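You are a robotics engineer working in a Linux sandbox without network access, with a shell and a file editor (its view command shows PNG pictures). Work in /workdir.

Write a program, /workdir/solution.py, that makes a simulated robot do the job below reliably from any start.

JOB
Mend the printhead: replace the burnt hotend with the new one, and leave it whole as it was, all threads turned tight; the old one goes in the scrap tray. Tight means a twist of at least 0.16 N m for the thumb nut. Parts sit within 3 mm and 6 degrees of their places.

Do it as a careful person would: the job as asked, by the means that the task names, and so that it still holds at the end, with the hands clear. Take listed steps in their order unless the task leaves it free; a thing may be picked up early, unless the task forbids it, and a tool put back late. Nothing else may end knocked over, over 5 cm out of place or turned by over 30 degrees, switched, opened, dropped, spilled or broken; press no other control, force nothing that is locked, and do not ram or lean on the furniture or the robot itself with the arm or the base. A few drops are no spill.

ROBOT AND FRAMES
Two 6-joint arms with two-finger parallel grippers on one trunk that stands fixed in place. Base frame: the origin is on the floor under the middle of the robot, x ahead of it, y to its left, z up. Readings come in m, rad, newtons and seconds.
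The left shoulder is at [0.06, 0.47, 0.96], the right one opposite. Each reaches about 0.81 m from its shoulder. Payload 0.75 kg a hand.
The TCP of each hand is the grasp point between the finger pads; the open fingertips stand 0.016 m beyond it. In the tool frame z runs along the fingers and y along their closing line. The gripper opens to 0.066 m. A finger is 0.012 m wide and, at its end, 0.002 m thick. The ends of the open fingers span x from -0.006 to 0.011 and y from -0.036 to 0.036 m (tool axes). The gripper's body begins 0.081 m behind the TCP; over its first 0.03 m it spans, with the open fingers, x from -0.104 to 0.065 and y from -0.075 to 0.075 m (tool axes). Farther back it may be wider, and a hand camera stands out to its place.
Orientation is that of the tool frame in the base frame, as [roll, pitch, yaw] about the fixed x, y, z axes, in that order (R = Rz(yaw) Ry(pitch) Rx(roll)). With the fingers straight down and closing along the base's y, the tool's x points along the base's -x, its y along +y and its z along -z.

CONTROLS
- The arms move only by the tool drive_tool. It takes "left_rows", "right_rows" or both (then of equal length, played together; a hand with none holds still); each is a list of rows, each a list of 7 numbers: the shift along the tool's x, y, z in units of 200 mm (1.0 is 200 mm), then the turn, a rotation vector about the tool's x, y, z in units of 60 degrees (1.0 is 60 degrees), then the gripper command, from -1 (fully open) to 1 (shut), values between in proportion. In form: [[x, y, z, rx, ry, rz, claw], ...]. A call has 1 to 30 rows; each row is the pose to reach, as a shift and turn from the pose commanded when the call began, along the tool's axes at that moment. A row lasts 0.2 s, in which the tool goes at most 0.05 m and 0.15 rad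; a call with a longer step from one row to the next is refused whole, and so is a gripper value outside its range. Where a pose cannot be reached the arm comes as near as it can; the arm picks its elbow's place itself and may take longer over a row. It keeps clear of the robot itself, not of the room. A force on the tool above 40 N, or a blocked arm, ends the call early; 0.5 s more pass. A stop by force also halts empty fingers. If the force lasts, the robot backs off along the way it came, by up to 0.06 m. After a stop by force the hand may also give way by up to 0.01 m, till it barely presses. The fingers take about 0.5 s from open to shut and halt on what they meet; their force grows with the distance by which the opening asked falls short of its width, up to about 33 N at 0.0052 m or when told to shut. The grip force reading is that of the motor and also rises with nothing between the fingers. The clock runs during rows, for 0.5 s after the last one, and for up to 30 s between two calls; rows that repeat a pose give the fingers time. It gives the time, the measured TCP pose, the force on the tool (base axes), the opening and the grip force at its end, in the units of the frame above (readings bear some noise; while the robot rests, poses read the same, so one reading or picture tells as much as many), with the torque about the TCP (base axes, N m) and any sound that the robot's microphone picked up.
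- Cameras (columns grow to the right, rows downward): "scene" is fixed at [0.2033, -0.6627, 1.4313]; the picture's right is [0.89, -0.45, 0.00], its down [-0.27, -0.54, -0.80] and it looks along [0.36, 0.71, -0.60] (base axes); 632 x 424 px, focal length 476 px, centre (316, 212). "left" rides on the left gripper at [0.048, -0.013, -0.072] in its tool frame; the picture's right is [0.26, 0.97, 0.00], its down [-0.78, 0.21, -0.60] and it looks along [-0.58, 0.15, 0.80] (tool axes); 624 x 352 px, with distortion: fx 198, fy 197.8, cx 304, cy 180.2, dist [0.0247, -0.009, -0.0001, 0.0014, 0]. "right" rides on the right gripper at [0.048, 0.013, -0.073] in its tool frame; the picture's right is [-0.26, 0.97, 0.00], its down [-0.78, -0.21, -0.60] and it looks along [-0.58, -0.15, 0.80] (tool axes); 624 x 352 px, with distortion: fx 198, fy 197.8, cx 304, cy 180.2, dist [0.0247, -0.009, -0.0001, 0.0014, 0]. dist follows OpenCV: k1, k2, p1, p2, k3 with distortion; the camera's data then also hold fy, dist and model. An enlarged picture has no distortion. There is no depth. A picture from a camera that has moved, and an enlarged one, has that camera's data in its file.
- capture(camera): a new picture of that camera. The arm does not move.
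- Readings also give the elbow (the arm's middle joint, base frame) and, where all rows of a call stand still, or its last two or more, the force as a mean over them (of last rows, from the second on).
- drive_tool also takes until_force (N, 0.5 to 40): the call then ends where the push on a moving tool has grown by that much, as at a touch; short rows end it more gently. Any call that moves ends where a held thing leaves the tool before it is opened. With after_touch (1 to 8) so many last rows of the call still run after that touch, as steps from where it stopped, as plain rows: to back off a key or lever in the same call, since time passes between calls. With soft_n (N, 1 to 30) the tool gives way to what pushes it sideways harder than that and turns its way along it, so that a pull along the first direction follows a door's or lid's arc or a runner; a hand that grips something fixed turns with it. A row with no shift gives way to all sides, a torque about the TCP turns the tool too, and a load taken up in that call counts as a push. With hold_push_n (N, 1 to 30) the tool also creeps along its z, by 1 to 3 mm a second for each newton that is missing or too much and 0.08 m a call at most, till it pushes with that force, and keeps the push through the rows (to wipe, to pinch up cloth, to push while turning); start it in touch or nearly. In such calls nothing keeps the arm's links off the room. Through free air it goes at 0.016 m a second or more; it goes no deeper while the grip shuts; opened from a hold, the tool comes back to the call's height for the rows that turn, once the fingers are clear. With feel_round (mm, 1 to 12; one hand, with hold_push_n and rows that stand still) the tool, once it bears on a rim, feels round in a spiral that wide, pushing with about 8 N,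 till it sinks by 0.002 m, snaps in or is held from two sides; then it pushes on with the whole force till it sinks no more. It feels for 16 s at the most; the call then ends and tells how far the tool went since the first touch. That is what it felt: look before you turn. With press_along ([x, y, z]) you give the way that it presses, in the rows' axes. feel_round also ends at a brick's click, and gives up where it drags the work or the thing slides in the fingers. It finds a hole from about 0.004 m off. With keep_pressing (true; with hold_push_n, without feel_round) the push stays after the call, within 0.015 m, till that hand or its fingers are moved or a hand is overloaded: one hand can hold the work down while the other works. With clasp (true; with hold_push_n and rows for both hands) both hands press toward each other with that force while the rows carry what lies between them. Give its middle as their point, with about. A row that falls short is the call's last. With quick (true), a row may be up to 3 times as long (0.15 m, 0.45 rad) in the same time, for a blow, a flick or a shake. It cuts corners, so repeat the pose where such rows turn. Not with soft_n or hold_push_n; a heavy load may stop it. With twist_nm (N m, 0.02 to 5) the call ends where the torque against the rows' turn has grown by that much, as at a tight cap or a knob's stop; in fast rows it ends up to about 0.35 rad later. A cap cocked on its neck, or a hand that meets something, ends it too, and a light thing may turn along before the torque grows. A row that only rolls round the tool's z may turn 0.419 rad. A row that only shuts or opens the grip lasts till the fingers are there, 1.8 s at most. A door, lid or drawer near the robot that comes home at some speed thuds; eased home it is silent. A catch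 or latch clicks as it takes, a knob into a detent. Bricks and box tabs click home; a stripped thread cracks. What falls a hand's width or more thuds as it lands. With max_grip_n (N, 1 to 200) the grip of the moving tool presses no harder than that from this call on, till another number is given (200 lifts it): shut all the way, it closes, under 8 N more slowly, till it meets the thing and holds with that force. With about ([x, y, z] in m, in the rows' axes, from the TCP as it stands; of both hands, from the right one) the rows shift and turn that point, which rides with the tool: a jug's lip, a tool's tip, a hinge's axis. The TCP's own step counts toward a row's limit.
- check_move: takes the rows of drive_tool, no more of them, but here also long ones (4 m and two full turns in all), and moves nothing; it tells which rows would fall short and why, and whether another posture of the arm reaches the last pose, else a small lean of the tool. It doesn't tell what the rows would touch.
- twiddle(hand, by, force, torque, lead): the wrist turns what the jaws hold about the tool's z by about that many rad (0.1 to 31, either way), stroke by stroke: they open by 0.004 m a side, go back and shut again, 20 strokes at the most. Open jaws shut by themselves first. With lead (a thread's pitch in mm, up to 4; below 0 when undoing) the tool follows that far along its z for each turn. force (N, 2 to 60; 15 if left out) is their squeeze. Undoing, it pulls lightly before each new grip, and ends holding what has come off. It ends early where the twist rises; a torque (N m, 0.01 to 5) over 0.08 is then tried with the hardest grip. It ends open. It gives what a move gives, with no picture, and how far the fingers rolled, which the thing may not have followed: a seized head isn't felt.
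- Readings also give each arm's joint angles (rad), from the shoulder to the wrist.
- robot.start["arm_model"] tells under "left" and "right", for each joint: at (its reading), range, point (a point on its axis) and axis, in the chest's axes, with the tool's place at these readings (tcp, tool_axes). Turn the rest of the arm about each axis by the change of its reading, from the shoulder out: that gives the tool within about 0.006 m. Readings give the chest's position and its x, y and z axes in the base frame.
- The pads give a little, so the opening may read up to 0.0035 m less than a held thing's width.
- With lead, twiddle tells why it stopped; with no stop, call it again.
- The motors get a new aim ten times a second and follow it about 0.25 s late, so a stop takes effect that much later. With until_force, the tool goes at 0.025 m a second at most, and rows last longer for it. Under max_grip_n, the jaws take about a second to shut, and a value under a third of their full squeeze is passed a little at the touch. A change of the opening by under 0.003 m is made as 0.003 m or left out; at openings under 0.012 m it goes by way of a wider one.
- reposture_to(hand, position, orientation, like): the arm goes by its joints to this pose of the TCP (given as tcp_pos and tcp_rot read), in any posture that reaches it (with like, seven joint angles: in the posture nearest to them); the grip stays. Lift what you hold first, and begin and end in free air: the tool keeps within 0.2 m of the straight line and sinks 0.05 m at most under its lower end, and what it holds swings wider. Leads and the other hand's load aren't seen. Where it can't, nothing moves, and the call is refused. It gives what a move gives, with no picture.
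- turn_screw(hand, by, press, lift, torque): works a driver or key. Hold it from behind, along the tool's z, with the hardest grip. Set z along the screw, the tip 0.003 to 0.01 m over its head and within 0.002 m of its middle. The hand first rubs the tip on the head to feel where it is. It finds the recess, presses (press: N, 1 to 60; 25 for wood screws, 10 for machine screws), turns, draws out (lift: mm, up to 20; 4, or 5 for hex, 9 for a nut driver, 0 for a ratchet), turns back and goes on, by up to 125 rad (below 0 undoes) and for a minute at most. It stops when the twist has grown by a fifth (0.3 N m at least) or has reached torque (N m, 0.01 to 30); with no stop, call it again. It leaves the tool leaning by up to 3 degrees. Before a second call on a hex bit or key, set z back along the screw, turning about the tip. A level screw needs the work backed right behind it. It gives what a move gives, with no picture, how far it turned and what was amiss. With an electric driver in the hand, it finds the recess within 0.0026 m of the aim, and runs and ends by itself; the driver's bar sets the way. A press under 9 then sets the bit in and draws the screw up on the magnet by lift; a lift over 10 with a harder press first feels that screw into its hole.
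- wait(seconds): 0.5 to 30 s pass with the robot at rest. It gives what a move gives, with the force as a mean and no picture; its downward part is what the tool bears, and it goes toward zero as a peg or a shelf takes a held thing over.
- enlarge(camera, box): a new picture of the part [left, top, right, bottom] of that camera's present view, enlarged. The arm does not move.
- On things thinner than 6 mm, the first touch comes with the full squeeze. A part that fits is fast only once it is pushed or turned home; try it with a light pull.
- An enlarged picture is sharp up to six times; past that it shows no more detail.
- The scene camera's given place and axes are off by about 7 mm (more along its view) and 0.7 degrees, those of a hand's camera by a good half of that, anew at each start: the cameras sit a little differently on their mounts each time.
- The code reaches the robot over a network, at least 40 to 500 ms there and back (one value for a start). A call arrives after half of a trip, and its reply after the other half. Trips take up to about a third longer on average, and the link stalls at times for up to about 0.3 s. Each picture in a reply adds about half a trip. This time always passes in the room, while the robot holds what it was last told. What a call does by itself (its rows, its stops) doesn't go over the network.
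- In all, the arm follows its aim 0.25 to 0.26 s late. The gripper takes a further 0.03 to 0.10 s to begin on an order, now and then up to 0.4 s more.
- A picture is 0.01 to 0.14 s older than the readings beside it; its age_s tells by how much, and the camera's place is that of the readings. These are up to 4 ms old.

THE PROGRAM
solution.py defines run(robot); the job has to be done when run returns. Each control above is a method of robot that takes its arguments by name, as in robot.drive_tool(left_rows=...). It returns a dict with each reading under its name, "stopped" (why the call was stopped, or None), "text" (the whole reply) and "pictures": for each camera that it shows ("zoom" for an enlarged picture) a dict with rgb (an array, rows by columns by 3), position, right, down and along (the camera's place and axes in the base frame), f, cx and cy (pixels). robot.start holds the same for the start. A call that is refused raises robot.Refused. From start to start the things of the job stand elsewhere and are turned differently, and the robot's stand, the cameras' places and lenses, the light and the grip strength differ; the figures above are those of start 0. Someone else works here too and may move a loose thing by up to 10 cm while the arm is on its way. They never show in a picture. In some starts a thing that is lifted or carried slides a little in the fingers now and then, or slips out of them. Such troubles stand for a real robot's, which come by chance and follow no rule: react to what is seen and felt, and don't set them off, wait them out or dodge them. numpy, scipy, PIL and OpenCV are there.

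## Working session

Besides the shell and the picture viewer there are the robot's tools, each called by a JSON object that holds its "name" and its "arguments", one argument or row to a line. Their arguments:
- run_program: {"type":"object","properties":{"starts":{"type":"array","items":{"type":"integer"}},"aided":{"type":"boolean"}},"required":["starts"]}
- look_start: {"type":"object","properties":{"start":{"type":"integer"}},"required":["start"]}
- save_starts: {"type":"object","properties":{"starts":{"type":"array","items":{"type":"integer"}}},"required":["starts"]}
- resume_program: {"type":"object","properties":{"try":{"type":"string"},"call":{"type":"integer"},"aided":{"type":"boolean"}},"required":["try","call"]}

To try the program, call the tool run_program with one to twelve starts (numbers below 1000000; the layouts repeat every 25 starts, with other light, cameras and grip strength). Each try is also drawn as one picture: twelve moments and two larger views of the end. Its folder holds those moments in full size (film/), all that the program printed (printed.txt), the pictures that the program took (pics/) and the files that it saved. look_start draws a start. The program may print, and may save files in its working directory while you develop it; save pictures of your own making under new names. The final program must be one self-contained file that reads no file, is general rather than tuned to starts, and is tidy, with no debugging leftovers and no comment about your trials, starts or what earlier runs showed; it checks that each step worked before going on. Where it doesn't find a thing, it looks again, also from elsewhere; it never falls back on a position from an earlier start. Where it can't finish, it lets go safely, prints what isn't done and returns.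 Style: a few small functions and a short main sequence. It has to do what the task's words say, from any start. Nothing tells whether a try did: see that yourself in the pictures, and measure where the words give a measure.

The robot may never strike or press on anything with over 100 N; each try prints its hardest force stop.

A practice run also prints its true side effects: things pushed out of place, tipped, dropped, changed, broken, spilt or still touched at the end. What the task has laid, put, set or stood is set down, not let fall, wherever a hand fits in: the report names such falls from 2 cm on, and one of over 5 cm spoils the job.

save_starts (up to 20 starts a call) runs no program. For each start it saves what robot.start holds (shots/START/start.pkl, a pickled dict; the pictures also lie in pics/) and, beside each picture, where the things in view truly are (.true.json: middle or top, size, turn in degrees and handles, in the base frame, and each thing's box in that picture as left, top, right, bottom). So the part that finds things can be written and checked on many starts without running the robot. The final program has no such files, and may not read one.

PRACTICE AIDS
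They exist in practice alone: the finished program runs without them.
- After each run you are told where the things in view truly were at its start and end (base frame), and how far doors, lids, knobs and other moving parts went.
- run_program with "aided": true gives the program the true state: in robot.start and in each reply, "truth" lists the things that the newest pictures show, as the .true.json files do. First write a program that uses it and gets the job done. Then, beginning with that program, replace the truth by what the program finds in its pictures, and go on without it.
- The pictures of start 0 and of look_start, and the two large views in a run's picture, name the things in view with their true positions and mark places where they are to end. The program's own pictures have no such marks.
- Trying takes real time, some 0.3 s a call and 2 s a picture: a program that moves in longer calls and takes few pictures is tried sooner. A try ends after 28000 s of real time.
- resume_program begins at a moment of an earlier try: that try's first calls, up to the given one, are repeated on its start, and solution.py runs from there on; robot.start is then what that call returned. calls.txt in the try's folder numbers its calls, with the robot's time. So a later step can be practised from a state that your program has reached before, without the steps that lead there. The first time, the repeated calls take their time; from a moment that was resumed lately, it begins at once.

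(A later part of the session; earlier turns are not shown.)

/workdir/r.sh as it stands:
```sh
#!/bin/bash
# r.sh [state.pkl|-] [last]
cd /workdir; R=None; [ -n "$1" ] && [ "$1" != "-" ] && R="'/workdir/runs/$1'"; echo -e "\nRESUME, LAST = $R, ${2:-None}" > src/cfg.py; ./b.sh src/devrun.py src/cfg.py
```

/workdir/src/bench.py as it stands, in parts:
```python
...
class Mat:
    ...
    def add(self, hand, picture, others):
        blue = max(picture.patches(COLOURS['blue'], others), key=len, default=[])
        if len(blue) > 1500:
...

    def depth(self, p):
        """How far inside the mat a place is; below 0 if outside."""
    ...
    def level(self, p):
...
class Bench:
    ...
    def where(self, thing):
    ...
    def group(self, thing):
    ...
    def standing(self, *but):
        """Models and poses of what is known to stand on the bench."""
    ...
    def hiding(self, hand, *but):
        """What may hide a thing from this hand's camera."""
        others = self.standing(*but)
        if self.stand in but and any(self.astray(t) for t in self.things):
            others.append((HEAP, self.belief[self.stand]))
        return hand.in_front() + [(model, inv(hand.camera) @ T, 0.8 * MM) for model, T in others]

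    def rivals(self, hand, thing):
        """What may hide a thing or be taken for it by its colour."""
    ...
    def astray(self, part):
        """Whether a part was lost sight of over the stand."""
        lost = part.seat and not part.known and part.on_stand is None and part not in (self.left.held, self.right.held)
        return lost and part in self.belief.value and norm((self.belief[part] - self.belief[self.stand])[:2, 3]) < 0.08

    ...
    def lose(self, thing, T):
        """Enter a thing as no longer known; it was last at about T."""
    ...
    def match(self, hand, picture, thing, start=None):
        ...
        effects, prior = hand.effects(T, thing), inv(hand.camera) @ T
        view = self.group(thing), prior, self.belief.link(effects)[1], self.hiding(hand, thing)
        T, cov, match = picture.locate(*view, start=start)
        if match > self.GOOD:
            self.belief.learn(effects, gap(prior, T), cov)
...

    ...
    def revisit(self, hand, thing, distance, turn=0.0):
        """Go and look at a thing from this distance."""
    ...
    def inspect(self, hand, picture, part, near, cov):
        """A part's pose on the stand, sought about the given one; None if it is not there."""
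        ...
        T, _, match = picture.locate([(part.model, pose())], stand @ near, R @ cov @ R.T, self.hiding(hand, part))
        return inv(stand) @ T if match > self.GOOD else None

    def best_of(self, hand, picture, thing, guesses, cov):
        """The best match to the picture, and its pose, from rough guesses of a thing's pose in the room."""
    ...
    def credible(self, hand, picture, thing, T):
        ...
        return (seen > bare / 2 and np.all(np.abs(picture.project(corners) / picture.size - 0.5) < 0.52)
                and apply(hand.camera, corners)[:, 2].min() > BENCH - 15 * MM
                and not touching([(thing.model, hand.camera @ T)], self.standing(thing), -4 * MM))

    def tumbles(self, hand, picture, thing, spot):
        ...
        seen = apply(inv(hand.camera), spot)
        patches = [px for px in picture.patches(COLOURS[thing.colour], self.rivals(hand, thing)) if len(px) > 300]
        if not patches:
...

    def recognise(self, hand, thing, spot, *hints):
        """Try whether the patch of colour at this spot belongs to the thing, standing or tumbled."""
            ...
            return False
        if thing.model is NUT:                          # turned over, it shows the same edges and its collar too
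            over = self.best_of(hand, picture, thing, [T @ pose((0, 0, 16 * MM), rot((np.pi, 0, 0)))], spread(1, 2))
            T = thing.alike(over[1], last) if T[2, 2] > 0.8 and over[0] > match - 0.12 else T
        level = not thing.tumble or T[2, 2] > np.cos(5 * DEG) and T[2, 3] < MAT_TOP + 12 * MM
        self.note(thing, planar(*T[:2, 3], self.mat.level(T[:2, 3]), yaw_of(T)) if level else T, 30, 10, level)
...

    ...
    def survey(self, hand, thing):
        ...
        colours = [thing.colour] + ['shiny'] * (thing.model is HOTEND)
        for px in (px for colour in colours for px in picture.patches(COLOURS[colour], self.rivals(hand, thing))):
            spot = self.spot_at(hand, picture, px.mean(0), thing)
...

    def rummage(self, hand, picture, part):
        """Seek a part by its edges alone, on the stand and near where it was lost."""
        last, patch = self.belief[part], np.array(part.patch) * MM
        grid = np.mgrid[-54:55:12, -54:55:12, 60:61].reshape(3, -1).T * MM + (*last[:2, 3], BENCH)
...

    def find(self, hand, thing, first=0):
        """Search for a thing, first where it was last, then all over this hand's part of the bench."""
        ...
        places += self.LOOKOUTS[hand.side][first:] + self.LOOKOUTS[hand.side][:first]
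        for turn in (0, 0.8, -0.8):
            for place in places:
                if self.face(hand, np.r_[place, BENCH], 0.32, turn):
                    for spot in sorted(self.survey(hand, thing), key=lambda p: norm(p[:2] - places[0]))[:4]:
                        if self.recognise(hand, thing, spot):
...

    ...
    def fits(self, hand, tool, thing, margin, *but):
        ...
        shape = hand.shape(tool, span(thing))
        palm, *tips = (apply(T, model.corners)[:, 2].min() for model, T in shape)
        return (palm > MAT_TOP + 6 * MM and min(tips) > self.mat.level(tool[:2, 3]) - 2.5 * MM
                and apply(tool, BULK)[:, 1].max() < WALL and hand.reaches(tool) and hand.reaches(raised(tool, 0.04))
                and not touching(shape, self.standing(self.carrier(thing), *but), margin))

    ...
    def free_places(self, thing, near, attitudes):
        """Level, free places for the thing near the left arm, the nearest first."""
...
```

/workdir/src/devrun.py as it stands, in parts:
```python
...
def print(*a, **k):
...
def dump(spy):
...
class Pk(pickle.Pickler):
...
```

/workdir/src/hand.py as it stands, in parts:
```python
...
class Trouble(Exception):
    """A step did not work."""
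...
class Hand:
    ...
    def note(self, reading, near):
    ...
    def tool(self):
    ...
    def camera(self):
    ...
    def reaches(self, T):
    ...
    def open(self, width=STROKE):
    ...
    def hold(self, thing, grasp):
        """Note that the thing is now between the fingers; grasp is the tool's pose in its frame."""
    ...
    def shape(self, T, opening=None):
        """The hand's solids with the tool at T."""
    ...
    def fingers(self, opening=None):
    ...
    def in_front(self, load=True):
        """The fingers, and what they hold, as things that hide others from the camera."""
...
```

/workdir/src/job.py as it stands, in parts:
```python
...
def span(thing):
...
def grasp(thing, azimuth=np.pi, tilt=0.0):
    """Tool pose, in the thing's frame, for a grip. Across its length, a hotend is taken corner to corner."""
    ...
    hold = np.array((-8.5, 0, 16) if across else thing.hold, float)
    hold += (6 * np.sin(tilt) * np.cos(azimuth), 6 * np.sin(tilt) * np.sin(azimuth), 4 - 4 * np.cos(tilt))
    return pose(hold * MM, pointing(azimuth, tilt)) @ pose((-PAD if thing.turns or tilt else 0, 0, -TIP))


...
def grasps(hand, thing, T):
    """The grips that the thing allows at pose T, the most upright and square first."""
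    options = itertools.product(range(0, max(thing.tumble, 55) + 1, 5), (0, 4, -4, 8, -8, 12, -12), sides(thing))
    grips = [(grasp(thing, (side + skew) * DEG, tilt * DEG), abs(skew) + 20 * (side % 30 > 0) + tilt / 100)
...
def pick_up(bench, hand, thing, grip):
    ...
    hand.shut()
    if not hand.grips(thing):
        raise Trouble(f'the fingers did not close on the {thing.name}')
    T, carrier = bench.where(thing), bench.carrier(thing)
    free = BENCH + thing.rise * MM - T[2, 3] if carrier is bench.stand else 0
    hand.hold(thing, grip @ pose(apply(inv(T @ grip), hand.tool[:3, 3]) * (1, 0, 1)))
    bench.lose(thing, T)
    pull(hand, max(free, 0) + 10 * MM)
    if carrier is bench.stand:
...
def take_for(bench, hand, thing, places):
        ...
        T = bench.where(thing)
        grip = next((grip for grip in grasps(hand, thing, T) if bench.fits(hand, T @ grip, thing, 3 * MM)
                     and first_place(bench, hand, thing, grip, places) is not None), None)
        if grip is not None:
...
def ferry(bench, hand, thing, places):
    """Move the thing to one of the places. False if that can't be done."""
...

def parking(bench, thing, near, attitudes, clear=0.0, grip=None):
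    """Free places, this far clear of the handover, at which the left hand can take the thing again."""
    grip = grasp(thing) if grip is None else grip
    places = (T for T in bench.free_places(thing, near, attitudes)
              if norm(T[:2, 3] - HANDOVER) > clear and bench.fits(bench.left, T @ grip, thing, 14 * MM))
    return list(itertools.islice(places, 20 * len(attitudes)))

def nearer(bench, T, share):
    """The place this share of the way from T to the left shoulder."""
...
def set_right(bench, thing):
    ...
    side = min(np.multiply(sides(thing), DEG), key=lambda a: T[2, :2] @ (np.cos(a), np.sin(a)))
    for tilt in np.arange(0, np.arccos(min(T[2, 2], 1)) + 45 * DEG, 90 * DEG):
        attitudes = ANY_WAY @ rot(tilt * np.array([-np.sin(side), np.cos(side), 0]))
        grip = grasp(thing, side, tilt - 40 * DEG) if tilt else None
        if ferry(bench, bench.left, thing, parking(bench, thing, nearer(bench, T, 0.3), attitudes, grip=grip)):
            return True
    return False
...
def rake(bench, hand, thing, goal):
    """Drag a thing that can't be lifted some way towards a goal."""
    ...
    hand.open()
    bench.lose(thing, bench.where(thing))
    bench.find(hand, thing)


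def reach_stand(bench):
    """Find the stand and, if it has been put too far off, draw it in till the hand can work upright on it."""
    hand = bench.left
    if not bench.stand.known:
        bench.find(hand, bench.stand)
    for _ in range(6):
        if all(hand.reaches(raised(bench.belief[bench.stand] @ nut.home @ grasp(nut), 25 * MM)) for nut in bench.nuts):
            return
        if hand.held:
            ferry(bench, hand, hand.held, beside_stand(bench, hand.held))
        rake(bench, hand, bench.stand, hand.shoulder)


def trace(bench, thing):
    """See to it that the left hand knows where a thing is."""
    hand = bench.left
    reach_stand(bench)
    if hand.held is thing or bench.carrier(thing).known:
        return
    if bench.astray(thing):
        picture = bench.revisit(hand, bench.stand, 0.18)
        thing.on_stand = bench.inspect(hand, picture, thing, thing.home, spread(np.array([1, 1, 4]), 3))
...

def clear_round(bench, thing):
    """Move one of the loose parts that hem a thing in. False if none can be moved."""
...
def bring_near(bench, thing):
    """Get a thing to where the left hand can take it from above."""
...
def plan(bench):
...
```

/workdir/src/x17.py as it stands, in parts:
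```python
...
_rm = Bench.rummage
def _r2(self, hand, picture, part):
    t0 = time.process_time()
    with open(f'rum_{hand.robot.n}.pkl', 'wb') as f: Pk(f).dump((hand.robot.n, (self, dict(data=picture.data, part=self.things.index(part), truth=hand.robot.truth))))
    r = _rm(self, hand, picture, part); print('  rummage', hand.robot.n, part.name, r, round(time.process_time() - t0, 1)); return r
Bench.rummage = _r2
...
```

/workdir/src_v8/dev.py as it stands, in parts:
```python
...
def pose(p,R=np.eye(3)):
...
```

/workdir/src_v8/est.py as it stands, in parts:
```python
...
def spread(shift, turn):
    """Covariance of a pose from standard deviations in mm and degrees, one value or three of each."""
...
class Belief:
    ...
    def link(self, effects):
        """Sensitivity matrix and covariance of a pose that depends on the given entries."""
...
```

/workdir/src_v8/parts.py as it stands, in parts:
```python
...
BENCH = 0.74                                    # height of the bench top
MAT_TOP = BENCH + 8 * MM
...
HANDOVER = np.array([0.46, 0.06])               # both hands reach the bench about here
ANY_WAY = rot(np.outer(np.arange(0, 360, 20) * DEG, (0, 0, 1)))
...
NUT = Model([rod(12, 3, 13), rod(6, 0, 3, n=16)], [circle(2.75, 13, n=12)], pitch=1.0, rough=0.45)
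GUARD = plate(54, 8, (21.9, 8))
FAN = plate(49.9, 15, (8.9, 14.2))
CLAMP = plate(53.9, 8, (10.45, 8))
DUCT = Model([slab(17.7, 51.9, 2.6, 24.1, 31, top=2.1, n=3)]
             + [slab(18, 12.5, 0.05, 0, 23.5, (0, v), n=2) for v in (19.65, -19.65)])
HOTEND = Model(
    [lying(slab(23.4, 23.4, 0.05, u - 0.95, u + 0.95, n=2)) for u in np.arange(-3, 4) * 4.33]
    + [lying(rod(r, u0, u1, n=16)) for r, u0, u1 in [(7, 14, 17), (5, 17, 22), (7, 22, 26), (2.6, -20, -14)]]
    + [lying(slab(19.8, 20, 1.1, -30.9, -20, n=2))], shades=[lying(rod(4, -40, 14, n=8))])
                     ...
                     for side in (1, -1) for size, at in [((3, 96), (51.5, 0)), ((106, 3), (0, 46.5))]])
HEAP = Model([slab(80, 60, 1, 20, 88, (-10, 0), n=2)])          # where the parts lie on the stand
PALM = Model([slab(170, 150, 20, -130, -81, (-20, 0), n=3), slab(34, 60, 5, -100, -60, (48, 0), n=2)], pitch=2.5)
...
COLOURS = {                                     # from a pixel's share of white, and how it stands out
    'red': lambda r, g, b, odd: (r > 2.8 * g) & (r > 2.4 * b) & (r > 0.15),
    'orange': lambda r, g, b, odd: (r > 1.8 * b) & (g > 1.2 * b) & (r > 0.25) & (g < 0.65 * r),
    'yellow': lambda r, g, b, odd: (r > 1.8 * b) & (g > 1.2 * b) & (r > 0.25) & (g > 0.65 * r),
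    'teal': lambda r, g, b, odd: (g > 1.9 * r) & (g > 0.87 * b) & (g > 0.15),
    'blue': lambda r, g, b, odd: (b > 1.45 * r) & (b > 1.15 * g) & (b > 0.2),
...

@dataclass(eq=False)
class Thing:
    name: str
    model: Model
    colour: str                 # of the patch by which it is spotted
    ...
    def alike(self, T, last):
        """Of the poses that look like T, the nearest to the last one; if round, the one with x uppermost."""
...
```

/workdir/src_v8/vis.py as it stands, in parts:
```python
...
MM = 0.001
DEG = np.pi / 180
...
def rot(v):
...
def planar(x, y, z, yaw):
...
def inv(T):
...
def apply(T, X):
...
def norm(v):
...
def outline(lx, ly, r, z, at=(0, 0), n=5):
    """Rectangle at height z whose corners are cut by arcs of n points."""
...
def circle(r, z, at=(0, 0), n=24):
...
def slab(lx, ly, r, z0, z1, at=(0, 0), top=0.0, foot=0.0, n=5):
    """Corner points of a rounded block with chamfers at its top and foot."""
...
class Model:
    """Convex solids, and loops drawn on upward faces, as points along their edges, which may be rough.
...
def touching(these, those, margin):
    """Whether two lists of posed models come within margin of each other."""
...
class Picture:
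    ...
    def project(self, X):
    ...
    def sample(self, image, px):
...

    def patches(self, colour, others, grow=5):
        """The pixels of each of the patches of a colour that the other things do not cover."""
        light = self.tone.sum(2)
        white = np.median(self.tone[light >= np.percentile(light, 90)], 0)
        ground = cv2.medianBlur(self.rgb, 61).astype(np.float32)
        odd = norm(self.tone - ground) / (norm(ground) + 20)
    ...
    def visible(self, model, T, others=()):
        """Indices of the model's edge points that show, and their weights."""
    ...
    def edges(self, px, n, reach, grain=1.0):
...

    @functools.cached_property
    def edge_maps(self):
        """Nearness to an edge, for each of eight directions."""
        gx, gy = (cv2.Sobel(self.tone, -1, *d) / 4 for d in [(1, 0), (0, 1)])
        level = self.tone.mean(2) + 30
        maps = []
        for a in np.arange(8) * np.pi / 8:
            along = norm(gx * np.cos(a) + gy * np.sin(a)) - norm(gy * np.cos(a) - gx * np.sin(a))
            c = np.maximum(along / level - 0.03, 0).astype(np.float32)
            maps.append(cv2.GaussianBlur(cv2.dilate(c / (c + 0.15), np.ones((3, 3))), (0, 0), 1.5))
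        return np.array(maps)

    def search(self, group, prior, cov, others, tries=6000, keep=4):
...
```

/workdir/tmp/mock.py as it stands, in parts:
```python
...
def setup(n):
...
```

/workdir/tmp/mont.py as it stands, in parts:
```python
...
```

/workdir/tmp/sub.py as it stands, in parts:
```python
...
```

```bash
cd /workdir; PYTHONPATH=tmp python3 - <<'E'
from sub import *
sub('vis',("""    def patches(self, colour, others, grow=5):
        \"\"\"The pixels of each of the patches of a colour that the other things do not cover.\"\"\"
        light = self.tone.sum(2)
        white = np.median(self.tone[light >= np.percentile(light, 90)], 0)
""","""    @functools.cached_property
    def white(self):
        light = self.tone.sum(2)
        return np.median(self.tone[light >= np.percentile(light, 90)], 0)

    def share(self, colour, X, white):
        \"\"\"The share of the points X at which the picture has this colour.\"\"\"
        return colour(*(self.sample(self.tone, self.project(X)[None])[0] / white).T, 1).mean()

    def patches(self, colour, others, white, grow=5):
        \"\"\"The pixels of each of the patches of a colour that the other things do not cover.\"\"\"
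"""))
sub('parts',("HEAP = Model([slab(80, 60, 1, 20, 88, (-10, 0), n=2)])          # where the parts lie on the stand",
"HEAP = Model([slab(140, 64, 1, 20, 70, (10, 0), n=2)])          # where a fallen part may lie on the stand"),
("    'dull':","    'white': lambda r, g, b, odd: b > 0.5,\n    'dull':"),
("""}


@dataclass""","""}
MARKS = {GUARD: ('yellow', circle(11.9, 8) * MM), FAN: ('white', circle(5, 14.2) * MM)}     # only on the upper side


@dataclass"""))
sub('bench',("picture.patches(COLOURS['blue'], others)","picture.patches(COLOURS['blue'], others, picture.white)"),
("picture.patches(COLOURS[thing.colour], self.rivals(hand, thing)) if","picture.patches(COLOURS[thing.colour], self.rivals(hand, thing), hand.lens.white) if"),
("picture.patches(COLOURS[colour], self.rivals(hand, thing))","picture.patches(COLOURS[colour], self.rivals(hand, thing), picture.white)"),
("""        others = self.standing(*but)
        if self.stand in but and any(self.astray(t) for t in self.things):
            others.append((HEAP, self.belief[self.stand]))
        return hand.in_front() + [(model, inv(hand.camera) @ T, 0.8 * MM) for model, T in others]
""","""        return hand.in_front() + [(model, inv(hand.camera) @ T, 0.8 * MM) for model, T in self.standing(*but)]
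"""),
("was lost sight of over the stand","was lost sight of at the stand"),("[:2, 3]) < 0.08","[:2, 3]) < 0.14"),
("""        view = self.group(thing), prior, self.belief.link(effects)[1], self.hiding(hand, thing)
        T, cov, match = picture.locate(*view, start=start)
""","""        others = self.hiding(hand, thing)
        if thing is self.stand and any(map(self.astray, self.things)):
            others.append((HEAP, prior, 0))
        T, cov, match = picture.locate(self.group(thing), prior, self.belief.link(effects)[1], others, start)
"""),
("        return inv(stand) @ T if match > self.GOOD else None\n","""        return inv(stand) @ T if match > self.GOOD and self.coloured(hand, picture, part, T) else None

    def coloured(self, hand, picture, thing, T):
        \"\"\"Whether a part of one colour, fitted at T, shows that colour just inside its edges.\"\"\"
        i = picture.visible(thing.model, T, self.hiding(hand, thing))[0]
        X = thing.model.points[i[thing.model.owner[i] >= 0]]
        inward = (0, 0, thing.height / 2) - X
        X = apply(T, X + 3 * MM * inward / norm(inward)[:, None])
        return thing not in self.covers or len(X) > 0 and picture.share(COLOURS[thing.colour], X, hand.lens.white) > 0.5
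"""),
("""                and apply(hand.camera, corners)[:, 2].min() > BENCH - 15 * MM
""","""                and apply(hand.camera, corners)[:, 2].min() > BENCH - 15 * MM and self.coloured(hand, picture, thing, T)
"""),
("""        if thing.model is NUT:                          # turned over, it shows the same edges and its collar too
            over = self.best_of(hand, picture, thing, [T @ pose((0, 0, 16 * MM), rot((np.pi, 0, 0)))], spread(1, 2))
            T = thing.alike(over[1], last) if T[2, 2] > 0.8 and over[0] > match - 0.12 else T
""","""        if thing.model is NUT and T[2, 2] > 0.8 or thing.model in MARKS:
            T = thing.alike(self.right_side(hand, picture, thing, T, match), last)
"""),
("""    def recognise(self""","""    def right_side(self, hand, picture, thing, T, match):
        \"\"\"Pose T or, if the picture bears that out, the same turned over, which has the same outline.\"\"\"
        over = T @ pose((0, 0, 2 * 8 * MM if thing.model is NUT else thing.height), rot((np.pi, 0, 0)))
        if thing.model is NUT:                          # turned over, it shows its collar too
            other, over = self.best_of(hand, picture, thing, [over], spread(1, 2))
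            return over if other > match - 0.12 else T
        front, back = sorted((T, over), key=lambda A: -apply(inv(A), hand.camera[:3, 3])[2])
        colour, mark = MARKS[thing.model]
        return front if picture.share(COLOURS[colour], apply(inv(hand.camera) @ front, mark), hand.lens.white) > 0.6 else back

    def recognise(self"""),
("""    def rummage(self, hand, picture, part):
        \"\"\"Seek a part by its edges alone, on the stand and near where it was lost.\"\"\"
        last, patch""","""    def rummage(self, hand, part, turn):
        \"\"\"Seek a part on the stand by its edges: in its seat, or else near where it was lost.\"\"\"
        picture = self.revisit(hand, self.stand, 0.2, turn)
        part.on_stand = self.inspect(hand, picture, part, part.home, spread(np.array([1, 1, 4]), 3))
        if part.on_stand is not None:
            return True
        last, patch"""),
("""        for turn in (0, 0.8, -0.8):
            for place in places:""","""        for turn in (0, 0.8, -0.8):
            if hand is self.left and self.astray(thing) and self.rummage(hand, thing, turn):
                return
            for place in places:"""),
("""        palm, *tips = (apply(T, model.corners)[:, 2].min() for model, T in shape)
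        return (palm > MAT_TOP + 6 * MM and min(tips) > self.mat.level(tool[:2, 3]) - 2.5 * MM
""","""        palm, *tips = (min(apply(T, model.corners), key=lambda p: p[2]) for model, T in shape)
        return (palm[2] > (MAT_TOP if self.mat.depth(palm) > -0.06 else BENCH) + 6 * MM
                and all(tip[2] > self.mat.level(tool[:2, 3]) - 2.5 * MM for tip in tips)
"""))
sub('job',("""    hold += (6 * np.sin(tilt) * np.cos(azimuth), 6 * np.sin(tilt) * np.sin(azimuth), 4 - 4 * np.cos(tilt))
""","""    hold += (6 * np.sin(tilt) * np.cos(azimuth), 6 * np.sin(tilt) * np.sin(azimuth), 4 - 4 * np.cos(tilt))
    hold[2] = min(hold[2], thing.height / MM - 2.5)
"""),
("range(0, max(thing.tumble, 55) + 1, 5)","range(0, 56 if thing.model is HOTEND else 181, 5)"),
("""    if not hand.grips(thing):
        raise Trouble(f'the fingers did not close on the {thing.name}')
    T, carrier = bench.where(thing), bench.carrier(thing)
""","""    T, carrier = bench.where(thing), bench.carrier(thing)
    bench.lose(thing, T)
    if not hand.grips(thing):
        raise Trouble(f'the fingers did not close on the {thing.name}')
"""),
("""(1, 0, 1)))
    bench.lose(thing, T)
""","""(1, 0, 1)))
"""),
("""        grip = next((grip for grip in grasps(hand, thing, T) if bench.fits(hand, T @ grip, thing, 3 * MM)
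                     and first_place""","""        grip = next((grip for margin in (3 * MM, -1 * MM) for grip in grasps(hand, thing, T)
                     if bench.fits(hand, T @ grip, thing, margin)
                     and first_place"""),
("""def parking(bench, thing, near, attitudes, clear=0.0, grip=None):
    \"\"\"Free places, this far clear of the handover, at which the left hand can take the thing again.\"\"\"
    grip = grasp(thing) if grip is None else grip
    places = (T for T in bench.free_places(thing, near, attitudes)
              if norm(T[:2, 3] - HANDOVER) > clear and bench.fits(bench.left, T @ grip, thing, 14 * MM))
""","""def parking(bench, thing, near, attitudes, clear=0.0, grips=()):
    \"\"\"Free places, this far clear of the handover, at which the left hand has room for these grips, or the plain one.\"\"\"
    places = (T for T in bench.free_places(thing, near, attitudes) if norm(T[:2, 3] - HANDOVER) > clear
              and all(bench.fits(bench.left, T @ grip, thing, 14 * MM) for grip in grips or [grasp(thing)]))
"""),
("""    for tilt in np.arange(0, np.arccos(min(T[2, 2], 1)) + 45 * DEG, 90 * DEG):
        attitudes = ANY_WAY @ rot(tilt * np.array([-np.sin(side), np.cos(side), 0]))
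        grip = grasp(thing, side, tilt - 40 * DEG) if tilt else None
        if ferry(bench, bench.left, thing, parking(bench, thing, nearer(bench, T, 0.3), attitudes, grip=grip)):
""","""    now = round(np.arccos(np.clip(T[2, 2], -1, 1)) / (90 * DEG))
    for then in range(max(now - 1, 0), now + 1):
        attitudes = ANY_WAY @ rot(then * 90 * DEG * np.array([-np.sin(side), np.cos(side), 0]))
        grips = [grasp(thing, side, (then - 0.5) * 90 * DEG) if then else grasp(thing)]
        grips += [grasp(thing, side, (then + 0.5) * 90 * DEG)] * (then < now)
        if ferry(bench, bench.left, thing, parking(bench, thing, nearer(bench, T, 0.3), attitudes, grips=grips)):
"""),
("""    bench.lose(thing, bench.where(thing))
    bench.find(hand, thing)
""","""    bench.lose(thing, bench.where(thing))
"""),
("""    if not bench.stand.known:
        bench.find(hand, bench.stand)
    for _ in range(6):
""","""    for _ in range(6):
        if not bench.stand.known:
            bench.find(hand, bench.stand)
"""),
("""        rake(bench, hand, bench.stand, hand.shoulder)
""","""        rake(bench, hand, bench.stand, hand.shoulder)
    raise Trouble('the stand is out of reach')
"""))
cut('job',"def trace(","def clear_round(",'''def trace(bench, thing):
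    """See to it that the left hand knows where a thing is."""
    reach_stand(bench)
    if bench.left.held is not thing and not bench.carrier(thing).known:
        bench.find(bench.left, thing, first=3 * (thing.model is HOTEND))


''')
sub('x17',("""def _r2(self, hand, picture, part):
    t0 = time.process_time()
    with open(f'rum_{hand.robot.n}.pkl', 'wb') as f: Pk(f).dump((hand.robot.n, (self, dict(data=picture.data, part=self.things.index(part), truth=hand.robot.truth))))
    r = _rm(self, hand, picture, part);""","""def _r2(self, hand, part, turn):
    t0 = time.process_time()
    r = _rm(self, hand, part, turn);"""))
E
./r.sh -; cd tmp; cat > col.py <<'E'
"colour check on logged inspect fits"
from sf import *
globals().update({k:v for k,v in S.__dict__.items() if not k.startswith('__')})
col=dict(NUT='yellow',GUARD='yellow',FAN='dull',CLAMP='orange',DUCT='teal')
res={k:[] for k in col}; marks={'GUARD':[],'FAN':[]}; scan=[]
for d in sorted(sum((glob.glob(f'/workdir/runs/{p}_start*') for p in sys.argv[1:]),[])):
    im=np.array(Image.open(d+'/pics/000_left.png').convert('RGB')).astype(float); l=im.sum(2); white=np.median(im[l>=np.percentile(l,90)],0)
    calls={int(l.split()[1]):l.split()[0] for l in open(d+'/log.txt') if l.startswith(('  inspect','  recognise'))}
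    for f in fits(d):
        k=f['group'][0][0]
        if f['call'] in calls and k in col and f['match']>0.7:
            pic=picof(d,f); m=model(k); T=f['T']; i=pic.visible(m,T,unpack(f)[1])[0]; X=m.points[i[m.owner[i]>=0]]
            inw=(0,0,m.corners[:,2].max()/2)-X; X=apply(T,X+3*MM*inw/norm(inw)[:,None])
            res[k].append((round(float(pic.share(COLOURS[col[k]],X,white)),2),round(f['match'],2),d[-11:-7]+d[-2:],f['call']))
            if m in MARKS: marks[k].append(round(float(pic.share(COLOURS[MARKS[m][0]],apply(T,MARKS[m][1]),white)),2))
            if k=='GUARD' and f['match']>0.9: scan.append([[pic.share(COLOURS['yellow'],apply(T,circle(r,z)*MM),white) for r in np.arange(10.6,13.3,0.3)] for z in (8,7,6,5,2)])
for k,v in res.items(): print(k,len(v),sorted(v)[:9],'minmatch',sorted(x[1] for x in v)[:5])
for k,v in marks.items(): print(k,sorted(v))
print(np.arange(10.6,13.3,0.3));print(np.mean(scan,0))
E
OMP_NUM_THREADS=1 python3 col.py 040 041 042
```

```text
NUT 101 [(0.07, 1.0, '042_47', 74), (0.08, 0.99, '042_42', 203), (0.08, 1.0, '042_46', 291), (0.11, 1.0, '042_41', 78), (0.6, 1.0, '042_44', 83), (0.76, 1.0, '042_45', 68), (0.87, 0.98, '041_52', 555), (0.89, 0.99, '041_52', 485), (0.9, 0.95, '041_40', 474)] minmatch [0.89, 0.9, 0.9, 0.91, 0.92]
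GUARD 24 [(0.01, 0.81, '042_46', 311), (0.98, 1.0, '042_44', 161), (0.99, 0.9, '040_34', 428), (0.99, 0.9, '041_34', 369), (0.99, 0.92, '040_31', 374), (0.99, 0.97, '040_25', 415), (0.99, 0.99, '040_29', 359), (0.99, 1.0, '040_30', 364), (0.99, 1.0, '040_33', 390)] minmatch [0.81, 0.88, 0.9, 0.9, 0.9]
FAN 25 [(0.0, 0.84, '042_49', 148), (0.3, 0.71, '042_44', 197), (0.73, 0.95, '041_48', 371), (0.76, 0.88, '040_34', 406), (0.77, 0.95, '041_38', 437), (0.77, 0.98, '040_35', 367), (0.78, 0.9, '040_32', 413), (0.78, 0.92, '041_58', 362), (0.78, 0.95, '040_30', 344)] minmatch [0.71, 0.84, 0.86, 0.87, 0.88]
CLAMP 23 [(0.97, 0.9, '040_25', 355), (0.97, 0.93, '041_48', 343), (0.97, 0.95, '041_61', 296), (0.97, 0.96, '040_27', 350), (0.97, 0.96, '040_36', 300), (0.98, 0.92, '041_37', 302), (0.98, 0.93, '041_27', 332), (0.98, 0.94, '041_38', 399), (0.98, 0.95, '040_29', 302)] minmatch [0.9, 0.91, 0.92, 0.93, 0.93]
DUCT 36 [(0.57, 0.93, '041_39', 316), (0.57, 0.95, '041_41', 348), (0.58, 0.97, '041_41', 284), (0.59, 0.94, '040_26', 306), (0.59, 0.95, '041_41', 451), (0.6, 0.86, '041_61', 275), (0.61, 0.91, '041_48', 317), (0.62, 0.9, '040_28', 330), (0.64, 0.91, '040_34', 358)] minmatch [0.86, 0.86, 0.89, 0.89, 0.9]
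GUARD [0.0, 0.17, 0.17, 0.25, 0.29, 0.29, 0.33, 0.33, 0.38, 0.42, 0.46, 0.46, 0.5, 0.5, 0.5, 0.5, 0.5, 0.54, 0.54, 0.54, 0.54, 0.54, 0.54, 0.54]
FAN [0.0, 0.0, 0.0, 1.0, 1.0, 1.0, 1.0, 1.0, 1.0, 1.0, 1.0, 1.0, 1.0, 1.0, 1.0, 1.0, 1.0, 1.0, 1.0, 1.0, 1.0, 1.0, 1.0, 1.0, 1.0]
[10.6 10.9 11.2 11.5 11.8 12.1 12.4 12.7 13.  13.3]
[[0.28 0.33 0.37 0.39 0.42 0.47 0.53 0.61 0.66 0.75]
 [0.21 0.22 0.25 0.31 0.33 0.37 0.42 0.51 0.64 0.91]
 [0.17 0.17 0.17 0.2  0.27 0.31 0.36 0.41 0.65 0.98]
 [0.17 0.17 0.17 0.17 0.18 0.23 0.3  0.42 0.69 0.91]
 [0.24 0.22 0.21 0.2  0.22 0.29 0.37 0.46 0.52 0.6 ]]
```

```bash
cd /workdir/tmp; cat > q21.py <<'E'
from sf import *
globals().update({k:v for k,v in S.__dict__.items() if not k.startswith('__')})
rs=np.arange(12.2,15.3,0.3); zs=(8,7,6,5,4,3,2,1,0)
def wh(d):
    im=np.array(Image.open(d+'/pics/000_left.png').convert('RGB')).astype(float); l=im.sum(2); return np.median(im[l>=np.percentile(l,90)],0)
scan=[];ims=[]
for d in sorted(glob.glob('/workdir/runs/040_start*'))[:8]:
    for f in fits(d):
        if f['group'][0][0]=='GUARD' and f['match']>0.97 and not any(o[0]=='GUARD' for o in f['others']) and f['T'][2,3]>0.1:
            pic=picof(d,f);scan.append([[pic.share(COLOURS['yellow'],apply(f['T'],circle(r,z,n=60)*MM),wh(d)) for r in rs] for z in zs])
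            if len(ims)<2 and pic.f[0]>600: ims.append(overlay(pic,[]))
print(len(scan),rs);print(np.mean(scan,0))
d=rundir('042_start46')
for c in (313,315,327):
  f=[f for f in fits(d) if f['call']==c]
  if not f: continue
  f=f[0]; pic=picof(d,f); ims.append(overlay(pic,[]))
mont(ims,'a.png',3)
E
OMP_NUM_THREADS=1 python3 q21.py
```

```text
52 [12.2 12.5 12.8 13.1 13.4 13.7 14.  14.3 14.6 14.9 15.2]
[[0.42 0.51 0.58 0.64 0.73 0.88 0.99 0.98 0.91 0.79 0.62]
 [0.37 0.38 0.44 0.58 0.86 1.   1.   1.   1.   1.   0.9 ]
 [0.36 0.37 0.4  0.61 0.91 0.96 0.99 1.   1.   1.   1.  ]
 [0.32 0.36 0.5  0.72 0.83 0.9  0.93 0.96 0.99 1.   1.  ]
 [0.25 0.42 0.6  0.72 0.77 0.84 0.9  0.91 0.94 0.96 0.87]
 [0.31 0.43 0.57 0.69 0.76 0.81 0.86 0.89 0.91 0.85 0.76]
 [0.39 0.46 0.52 0.56 0.67 0.77 0.82 0.85 0.83 0.76 0.69]
 [0.45 0.5  0.54 0.57 0.58 0.62 0.75 0.77 0.73 0.69 0.61]
 [0.52 0.54 0.56 0.58 0.59 0.61 0.59 0.58 0.62 0.59 0.54]]
```

View /workdir/tmp/a.png

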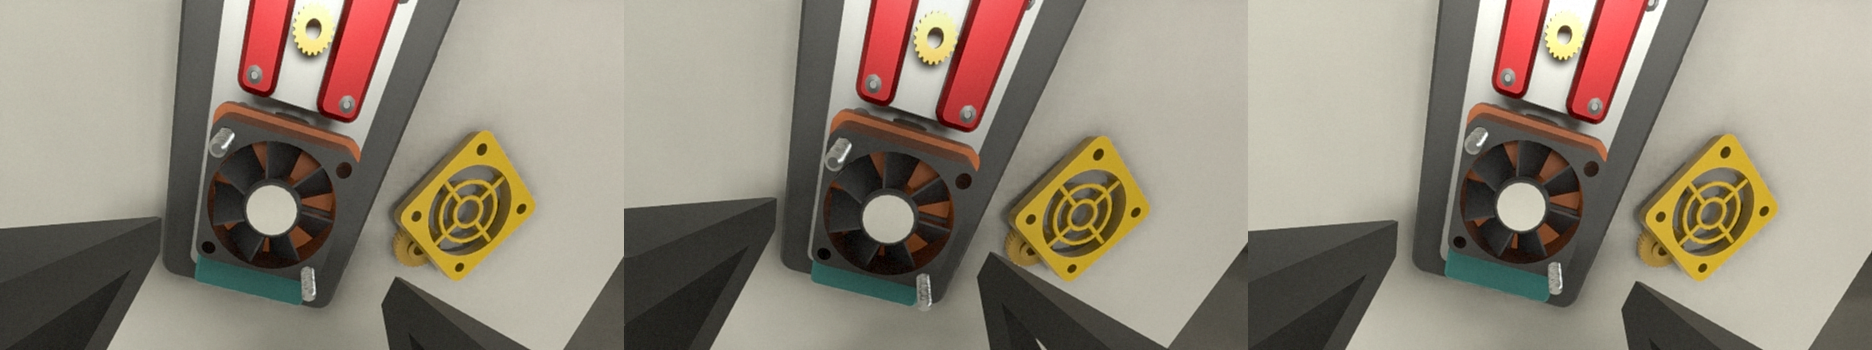

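```bash
cd /workdir; PYTHONPATH=tmp python3 - <<'E'
from sub import *
sub('parts',("circle(11.9, 8)","circle(14.5, 6.3)"),("# only on the upper side","# these tell which side is up"))
sub('bench',("hand.lens.white) > 0.5\n","hand.lens.white) > 0.42\n"),
("""        return front if picture.share(COLOURS[colour], apply(inv(hand.camera) @ front, mark), hand.lens.white) > 0.6 else back
""","""        a, b = (picture.share(COLOURS[colour], apply(inv(hand.camera) @ A, mark), hand.lens.white) for A in (front, back))
        return front if a > 0.95 * max(b, 0.5) else back
"""))
E
./r.sh -; cd tmp; cat > q22.py <<'E'
from sf import *
globals().update({k:v for k,v in S.__dict__.items() if not k.startswith('__')})
def wh(d):
    im=np.array(Image.open(d+'/pics/000_left.png').convert('RGB')).astype(float); l=im.sum(2); return np.median(im[l>=np.percentile(l,90)],0)
F=pose((0,0,8*MM),rot((np.pi,0,0))); out=[]
for d in sorted(glob.glob('/workdir/runs/040_start*'))[:8]:
    for f in fits(d):
        if f['group'][0][0]=='GUARD' and f['match']>0.9 and f['T'][2,3]>0.11:
            pic=picof(d,f);out.append([round(float(pic.share(COLOURS['yellow'],apply(A,MARKS[GUARD][1]),wh(d))),2) for A in (f['T'],f['T']@F)])
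out=np.array(out);print(out.min(0),np.median(out,0),out.max(0))
d=rundir('042_start46')
for c in (313,315,327):
  f=[f for f in fits(d) if f['call']==c][0]; pic=picof(d,f)
  px=max(pic.patches(COLOURS['yellow'],[],wh(d)),key=len)
  turns=Rotation.from_euler('ZYZ',np.random.default_rng(0).uniform((-180,0,-45),(180,50,45),(3000,3)),degrees=True).as_matrix()
  R=f['T'][:3,:3]@turns; pl,mis=pic.likenesses(GUARD,px,R,0.2); best=(0,)
  for k in np.argsort(mis)[:20]:
      T,_,m=pic.locate([(GUARD,pose())],pose(pl[k],R[k]),spread(5,8)); best=max(best,(m,T),key=lambda x:x[0])
  print(c,best[0],[round(float(pic.share(COLOURS['yellow'],apply(A,MARKS[GUARD][1]),wh(d))),2) for A in (best[1],best[1]@F)])
E
OMP_NUM_THREADS=1 python3 q22.py
cat > fz2.py <<'E'
"fuzz: tumbled parts, kinematic mock"
from mock import *
import mock
def rk(b,h,th,goal): raise Trouble('rake '+th.name)
S.rake=rk
picks=[]
def pu(b,h,th,g): picks.append(f"{np.arccos(np.clip(b.where(th)[2,2],-1,1))/DEG:.0f}@{(b.where(th)[:2,3]*100).round().astype(int).tolist()}"); mock._pu(b,h,th,g)
S.pick_up=pu
rng=np.random.default_rng(int(sys.argv[1]))
import copy
for n in map(int,sys.argv[2:]):
    m,b,t=setup(n); mock.note=[]
    g=t['print head board'];b.mat.rim=(apply(planar(*g['centre'],g['yaw']*DEG),outline(540,300,1,0,n=2)*MM)[:,:2]/MM).astype(np.float32)
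    for step,*a in plan(b)[:7]: step(b,*a)
    for th in (b.nuts[0],b.guard,b.fan,b.duct):
        keep=b.where(th)
        for tilt in (180,90):
            while True:
                R=rot((0,0,rng.uniform(0,7)))@rot((0,tilt*DEG,0)); p=b.where(b.stand)[:2,3]+rng.uniform(-.15,.15,2)
                A=pose((*p,b.mat.level(p)-(th.model.corners@R[2]).min()),R)
                if p[0]>0.4 and p[1]<0.58 and not touching([(th.model,A)],b.standing(th),2*MM): break
            b.note(th,A,1,1); picks.clear(); t0=time.time()
            try: S.bring_near(b,th); r='ok'
            except Trouble as e: r=f'TROUBLE {e}'
            print(n,th.name,tilt,(p*100).round(),r,*picks,f'{time.time()-t0:.0f}s',flush=True)
            b.left.held=None; b.note(th,keep,1,1)
E
(OMP_NUM_THREADS=1 timeout 500 python3 fz2.py 1 0 7 > f1.txt 2>&1 &  OMP_NUM_THREADS=1 timeout 500 python3 fz2.py 2 16 21 > f2.txt 2>&1; wait); cut -c1-170 f1.txt f2.txt
```

```text
[1.   0.58] [1.   0.88] [1. 1.]
313 0.9559108026778717 [1.0, 0.88]
315 0.9464631175374155 [1.0, 0.54]
327 0.9464631175374154 [1.0, 1.0]
0 thumb nut 180 [61. 27.] TROUBLE rake thumb nut 15s
0 thumb nut 90 [41. 45.] ok 90@[41, 45] 90@[46, 11] 53s
0 fan guard 180 [59. 36.] TROUBLE rake fan guard 0@[58, 32] 28s
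0 fan guard 90 [59. 42.] ok 90@[59, 42] 90@[46, 54] 30s
0 fan 180 [48. 25.] TROUBLE rake fan 12s
0 fan 90 [63. 45.] ok 90@[63, 45] 90@[45, 23] 32s
0 air duct 180 [62. 31.] TROUBLE rake air duct 0@[59, 38] 18s
0 air duct 90 [56. 23.] TROUBLE rake air duct 18s
7 thumb nut 180 [50. 34.] TROUBLE rake thumb nut 0@[47, 32] 39s
7 thumb nut 90 [67. 35.] ok 90@[67, 35] 90@[48, 15] 40s
7 fan guard 180 [67. 24.] TROUBLE rake fan guard 9s
7 fan guard 90 [72. 33.] ok 90@[72, 33] 90@[50, 41] 22s
7 fan 180 [51. 21.] TROUBLE rake fan 11s
7 fan 90 [48. 23.] ok 90@[48, 23] 90@[45, 25] 27s
7 air duct 180 [67. 37.] TROUBLE rake air duct 8s
7 air duct 90 [71. 18.] TROUBLE rake air duct 13s
16 thumb nut 180 [55. 29.] TROUBLE rake thumb nut 17s
16 thumb nut 90 [67. 45.] ok 90@[67, 45] 22s
16 fan guard 180 [41. 28.] TROUBLE rake fan guard 0@[43, 32] 0@[47, 25] 38s
16 fan guard 90 [64. 45.] ok 90@[64, 45] 90@[47, 54] 17s
16 fan 180 [65. 50.] TROUBLE rake fan 0@[59, 50] 22s
16 fan 90 [43. 43.] ok 90@[43, 43] 90@[45, 33] 35s
16 air duct 180 [67. 31.] TROUBLE rake air duct 8s
16 air duct 90 [66. 48.] TROUBLE rake air duct 17s
21 thumb nut 180 [52. 14.] TROUBLE rake thumb nut 13s
21 thumb nut 90 [47. 16.] ok 90@[47, 16] 90@[46, 11] 56s
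21 fan guard 180 [52. 41.] TROUBLE rake fan guard 15s
21 fan guard 90 [67. 16.] TROUBLE rake fan guard 21s
21 fan 180 [70. 38.] TROUBLE rake fan 11s
21 fan 90 [73. 32.] ok 90@[73, 32] 90@[45, 23] 37s
21 air duct 180 [51. 33.] TROUBLE rake air duct 0@[47, 34] 19s
21 air duct 90 [73. 32.] TROUBLE rake air duct 12s
```

```bash
cd /workdir/tmp; cat > q23.py <<'E'
from mock import *
import mock
m,b,t=setup(0); mock.note=[]
g=t['print head board'];b.mat.rim=(apply(planar(*g['centre'],g['yaw']*DEG),outline(540,300,1,0,n=2)*MM)[:,:2]/MM).astype(np.float32)
h=b.left
for th in (b.nuts[0],b.fan,b.duct):
  for tilt in (180,90,0):
    R=rot((0,0,1.0))@rot((0,tilt*DEG,0)); p=np.array([.5,.4])
    A=pose((*p,b.mat.level(p)-(th.model.corners@R[2]).min()),R); b.note(th,A,1,1)
    print(th.name,tilt,end=': ')
    for gt in (tilt-45,tilt,tilt+45):
      if 0<=gt<=180:
       for side in (0,180):
        G=grasp(th,side*DEG,gt*DEG); X=A@G
        lean=np.arccos(-X[2,2])/DEG
        if lean<60:
          fing=[(model, G @ B) for model, B in h.fingers(span(th))]
          print(f'[g{gt} s{side} lean{lean:.0f}',[round((apply(T,mm.corners)[:,2].min()-BENCH)*1e3,1) for mm,T in h.shape(X,span(th))[:2]],'touch',touching(fing,[(th.model,pose())],2.5*MM),'reach',sum(h.reaches(pose((*p,0))@pose(R=Y)@pose((*-p,0))@X) for Y in ANY_WAY),end='] ')
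    print()
E
OMP_NUM_THREADS=1 python3 q23.py | sed 's/np.float64//g'
```

```text
thumb nut 180: [g135 s0 lean45 [(-5.3), (-0.9)] touch False reach 12] [g135 s180 lean45 [(-5.3), (-0.9)] touch False reach 12] [g180 s0 lean0 [(78.5), (2.5)] touch False reach 16] [g180 s180 lean0 [(78.5), (2.5)] touch False reach 16] 
thumb nut 90: [g45 s0 lean45 [(-0.0), (4.3)] touch False reach 12] [g90 s0 lean0 [(82.0), (6.0)] touch False reach 16] [g135 s0 lean45 [(17.7), (4.2)] touch False reach 14] 
thumb nut 0: [g0 s0 lean0 [(80.0), (4.0)] touch False reach 16] [g0 s180 lean0 [(80.0), (4.0)] touch False reach 16] [g45 s0 lean45 [(15.1), (1.6)] touch False reach 13] [g45 s180 lean45 [(15.1), (1.6)] touch False reach 13] 
fan 180: [g135 s0 lean45 [(-4.6), (-0.3)] touch False reach 12] [g135 s180 lean45 [(-4.6), (-0.3)] touch False reach 12] [g180 s0 lean0 [(78.5), (2.5)] touch False reach 16] [g180 s180 lean0 [(78.5), (2.5)] touch False reach 16] 
fan 90: [g45 s0 lean45 [(12.9), (17.3)] touch False reach 12] [g90 s0 lean0 [(95.0), (19.0)] touch False reach 16] [g135 s0 lean45 [(30.6), (17.1)] touch False reach 14] 
fan 0: [g0 s0 lean0 [(81.0), (5.0)] touch False reach 16] [g0 s180 lean0 [(81.0), (5.0)] touch False reach 16] [g45 s0 lean45 [(16.1), (2.6)] touch False reach 13] [g45 s180 lean45 [(16.1), (2.6)] touch False reach 13] 
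air duct 180: [g135 s0 lean45 [(-3.6), (0.7)] touch False reach 12] [g135 s180 lean45 [(-3.6), (0.7)] touch False reach 12] [g180 s0 lean0 [(79.0), (3.0)] touch False reach 16] [g180 s180 lean0 [(79.0), (3.0)] touch False reach 16] 
air duct 90: [g45 s0 lean45 [(-3.0), (1.3)] touch False reach 11] [g90 s0 lean0 [(79.0), (3.0)] touch False reach 16] [g135 s0 lean45 [(14.7), (1.2)] touch False reach 14] 
air duct 0: [g0 s0 lean0 [(96.0), (20.0)] touch False reach 16] [g0 s180 lean0 [(96.0), (20.0)] touch False reach 16] [g45 s0 lean45 [(31.1), (17.6)] touch False reach 14] [g45 s180 lean45 [(31.1), (17.6)] touch False reach 14] 
```

```bash
cd /workdir; PYTHONPATH=tmp python3 - <<'E'
from sub import *
cut('parts',"MARKS = ","\n\n@dataclass","")
cut('bench',"    def right_side(","    def recognise(",'''    def right_side(self, hand, picture, thing, T, match):
        """Pose T or the same turned over, which has the same outline: a nut then shows its collar, the fan no label."""
        over = T @ pose((0, 0, 16 * MM if thing.model is NUT else thing.height), rot((np.pi, 0, 0)))
        if thing.model is NUT:
            other, over = self.best_of(hand, picture, thing, [over], spread(1, 2))
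            return over if other > match - 0.12 else T
        front, back = sorted((T, over), key=lambda A: -apply(inv(A), hand.camera[:3, 3])[2])
        label = apply(inv(hand.camera) @ front, circle(5, 14.2) * MM)
        return front if picture.share(COLOURS['white'], label, hand.lens.white) > 0.25 else back

''')
sub('bench',("or thing.model in MARKS:","or thing.model is FAN:"),("else BENCH) + 6 * MM","else BENCH) + 4 * MM"))
sub('job',("(then - 0.5) * 90 * DEG","(90 * then - 40) * DEG"),("(then + 0.5) * 90 * DEG","(90 * then + 50) * DEG"))
E
./r.sh -; cd tmp; (OMP_NUM_THREADS=1 timeout 570 python3 fz2.py 1 0 7 > f1.txt 2>&1 &  OMP_NUM_THREADS=1 timeout 570 python3 fz2.py 2 16 21 > f2.txt 2>&1; wait); cut -c1-170 f1.txt f2.txt
```

```text
0 thumb nut 180 [61. 27.] ok 180@[61, 27] 180@[43, 16] 90@[46, 11] 62s
0 thumb nut 90 [41. 45.] ok 90@[41, 45] 90@[43, 53] 57s
0 fan guard 180 [59. 36.] ok 180@[59, 36] 180@[49, 9] 90@[55, 22] 33s
0 fan guard 90 [59. 42.] ok 90@[59, 42] 90@[46, 54] 31s
0 fan 180 [48. 25.] TROUBLE the left hand cannot get hold of the fan 180@[48, 25] 180@[45, 21] 180@[45, 21] 180@[45, 21] 180@[45, 21] 180@[45, 21] 180@[45, 21] 180@[45, 2
0 fan 90 [63. 45.] ok 90@[63, 45] 90@[47, 54] 33s
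0 air duct 180 [62. 31.] TROUBLE the left hand cannot get hold of the air duct 180@[62, 31] 180@[48, 10] 180@[48, 10] 180@[48, 10] 180@[48, 10] 180@[48, 10] 180@[48, 10] 
0 air duct 90 [56. 23.] ok 90@[56, 23] 90@[48, 10] 42s
16 thumb nut 180 [55. 29.] TROUBLE the left hand cannot get hold of the thumb nut 180@[55, 29] 180@[43, 37] 180@[43, 40] 180@[43, 42] 180@[43, 43] 180@[43, 44] 180@[43, 4
16 thumb nut 90 [67. 45.] ok 90@[67, 45] 23s
16 fan guard 180 [41. 28.] TROUBLE the left hand cannot get hold of the fan guard 180@[41, 28] 180@[50, 8] 180@[50, 8] 180@[50, 8] 180@[50, 8] 180@[50, 8] 180@[50, 8] 180
16 fan guard 90 [64. 45.] ok 90@[64, 45] 90@[48, 53] 22s
16 fan 180 [65. 50.] ok 180@[65, 50] 180@[46, 25] 90@[45, 18] 42s
16 fan 90 [43. 43.] ok 90@[43, 43] 90@[45, 28] 36s
16 air duct 180 [67. 31.] TROUBLE the left hand cannot get hold of the air duct 180@[67, 31] 180@[46, 18] 180@[45, 18] 180@[45, 18] 180@[45, 18] 180@[45, 18] 180@[45, 18]
```

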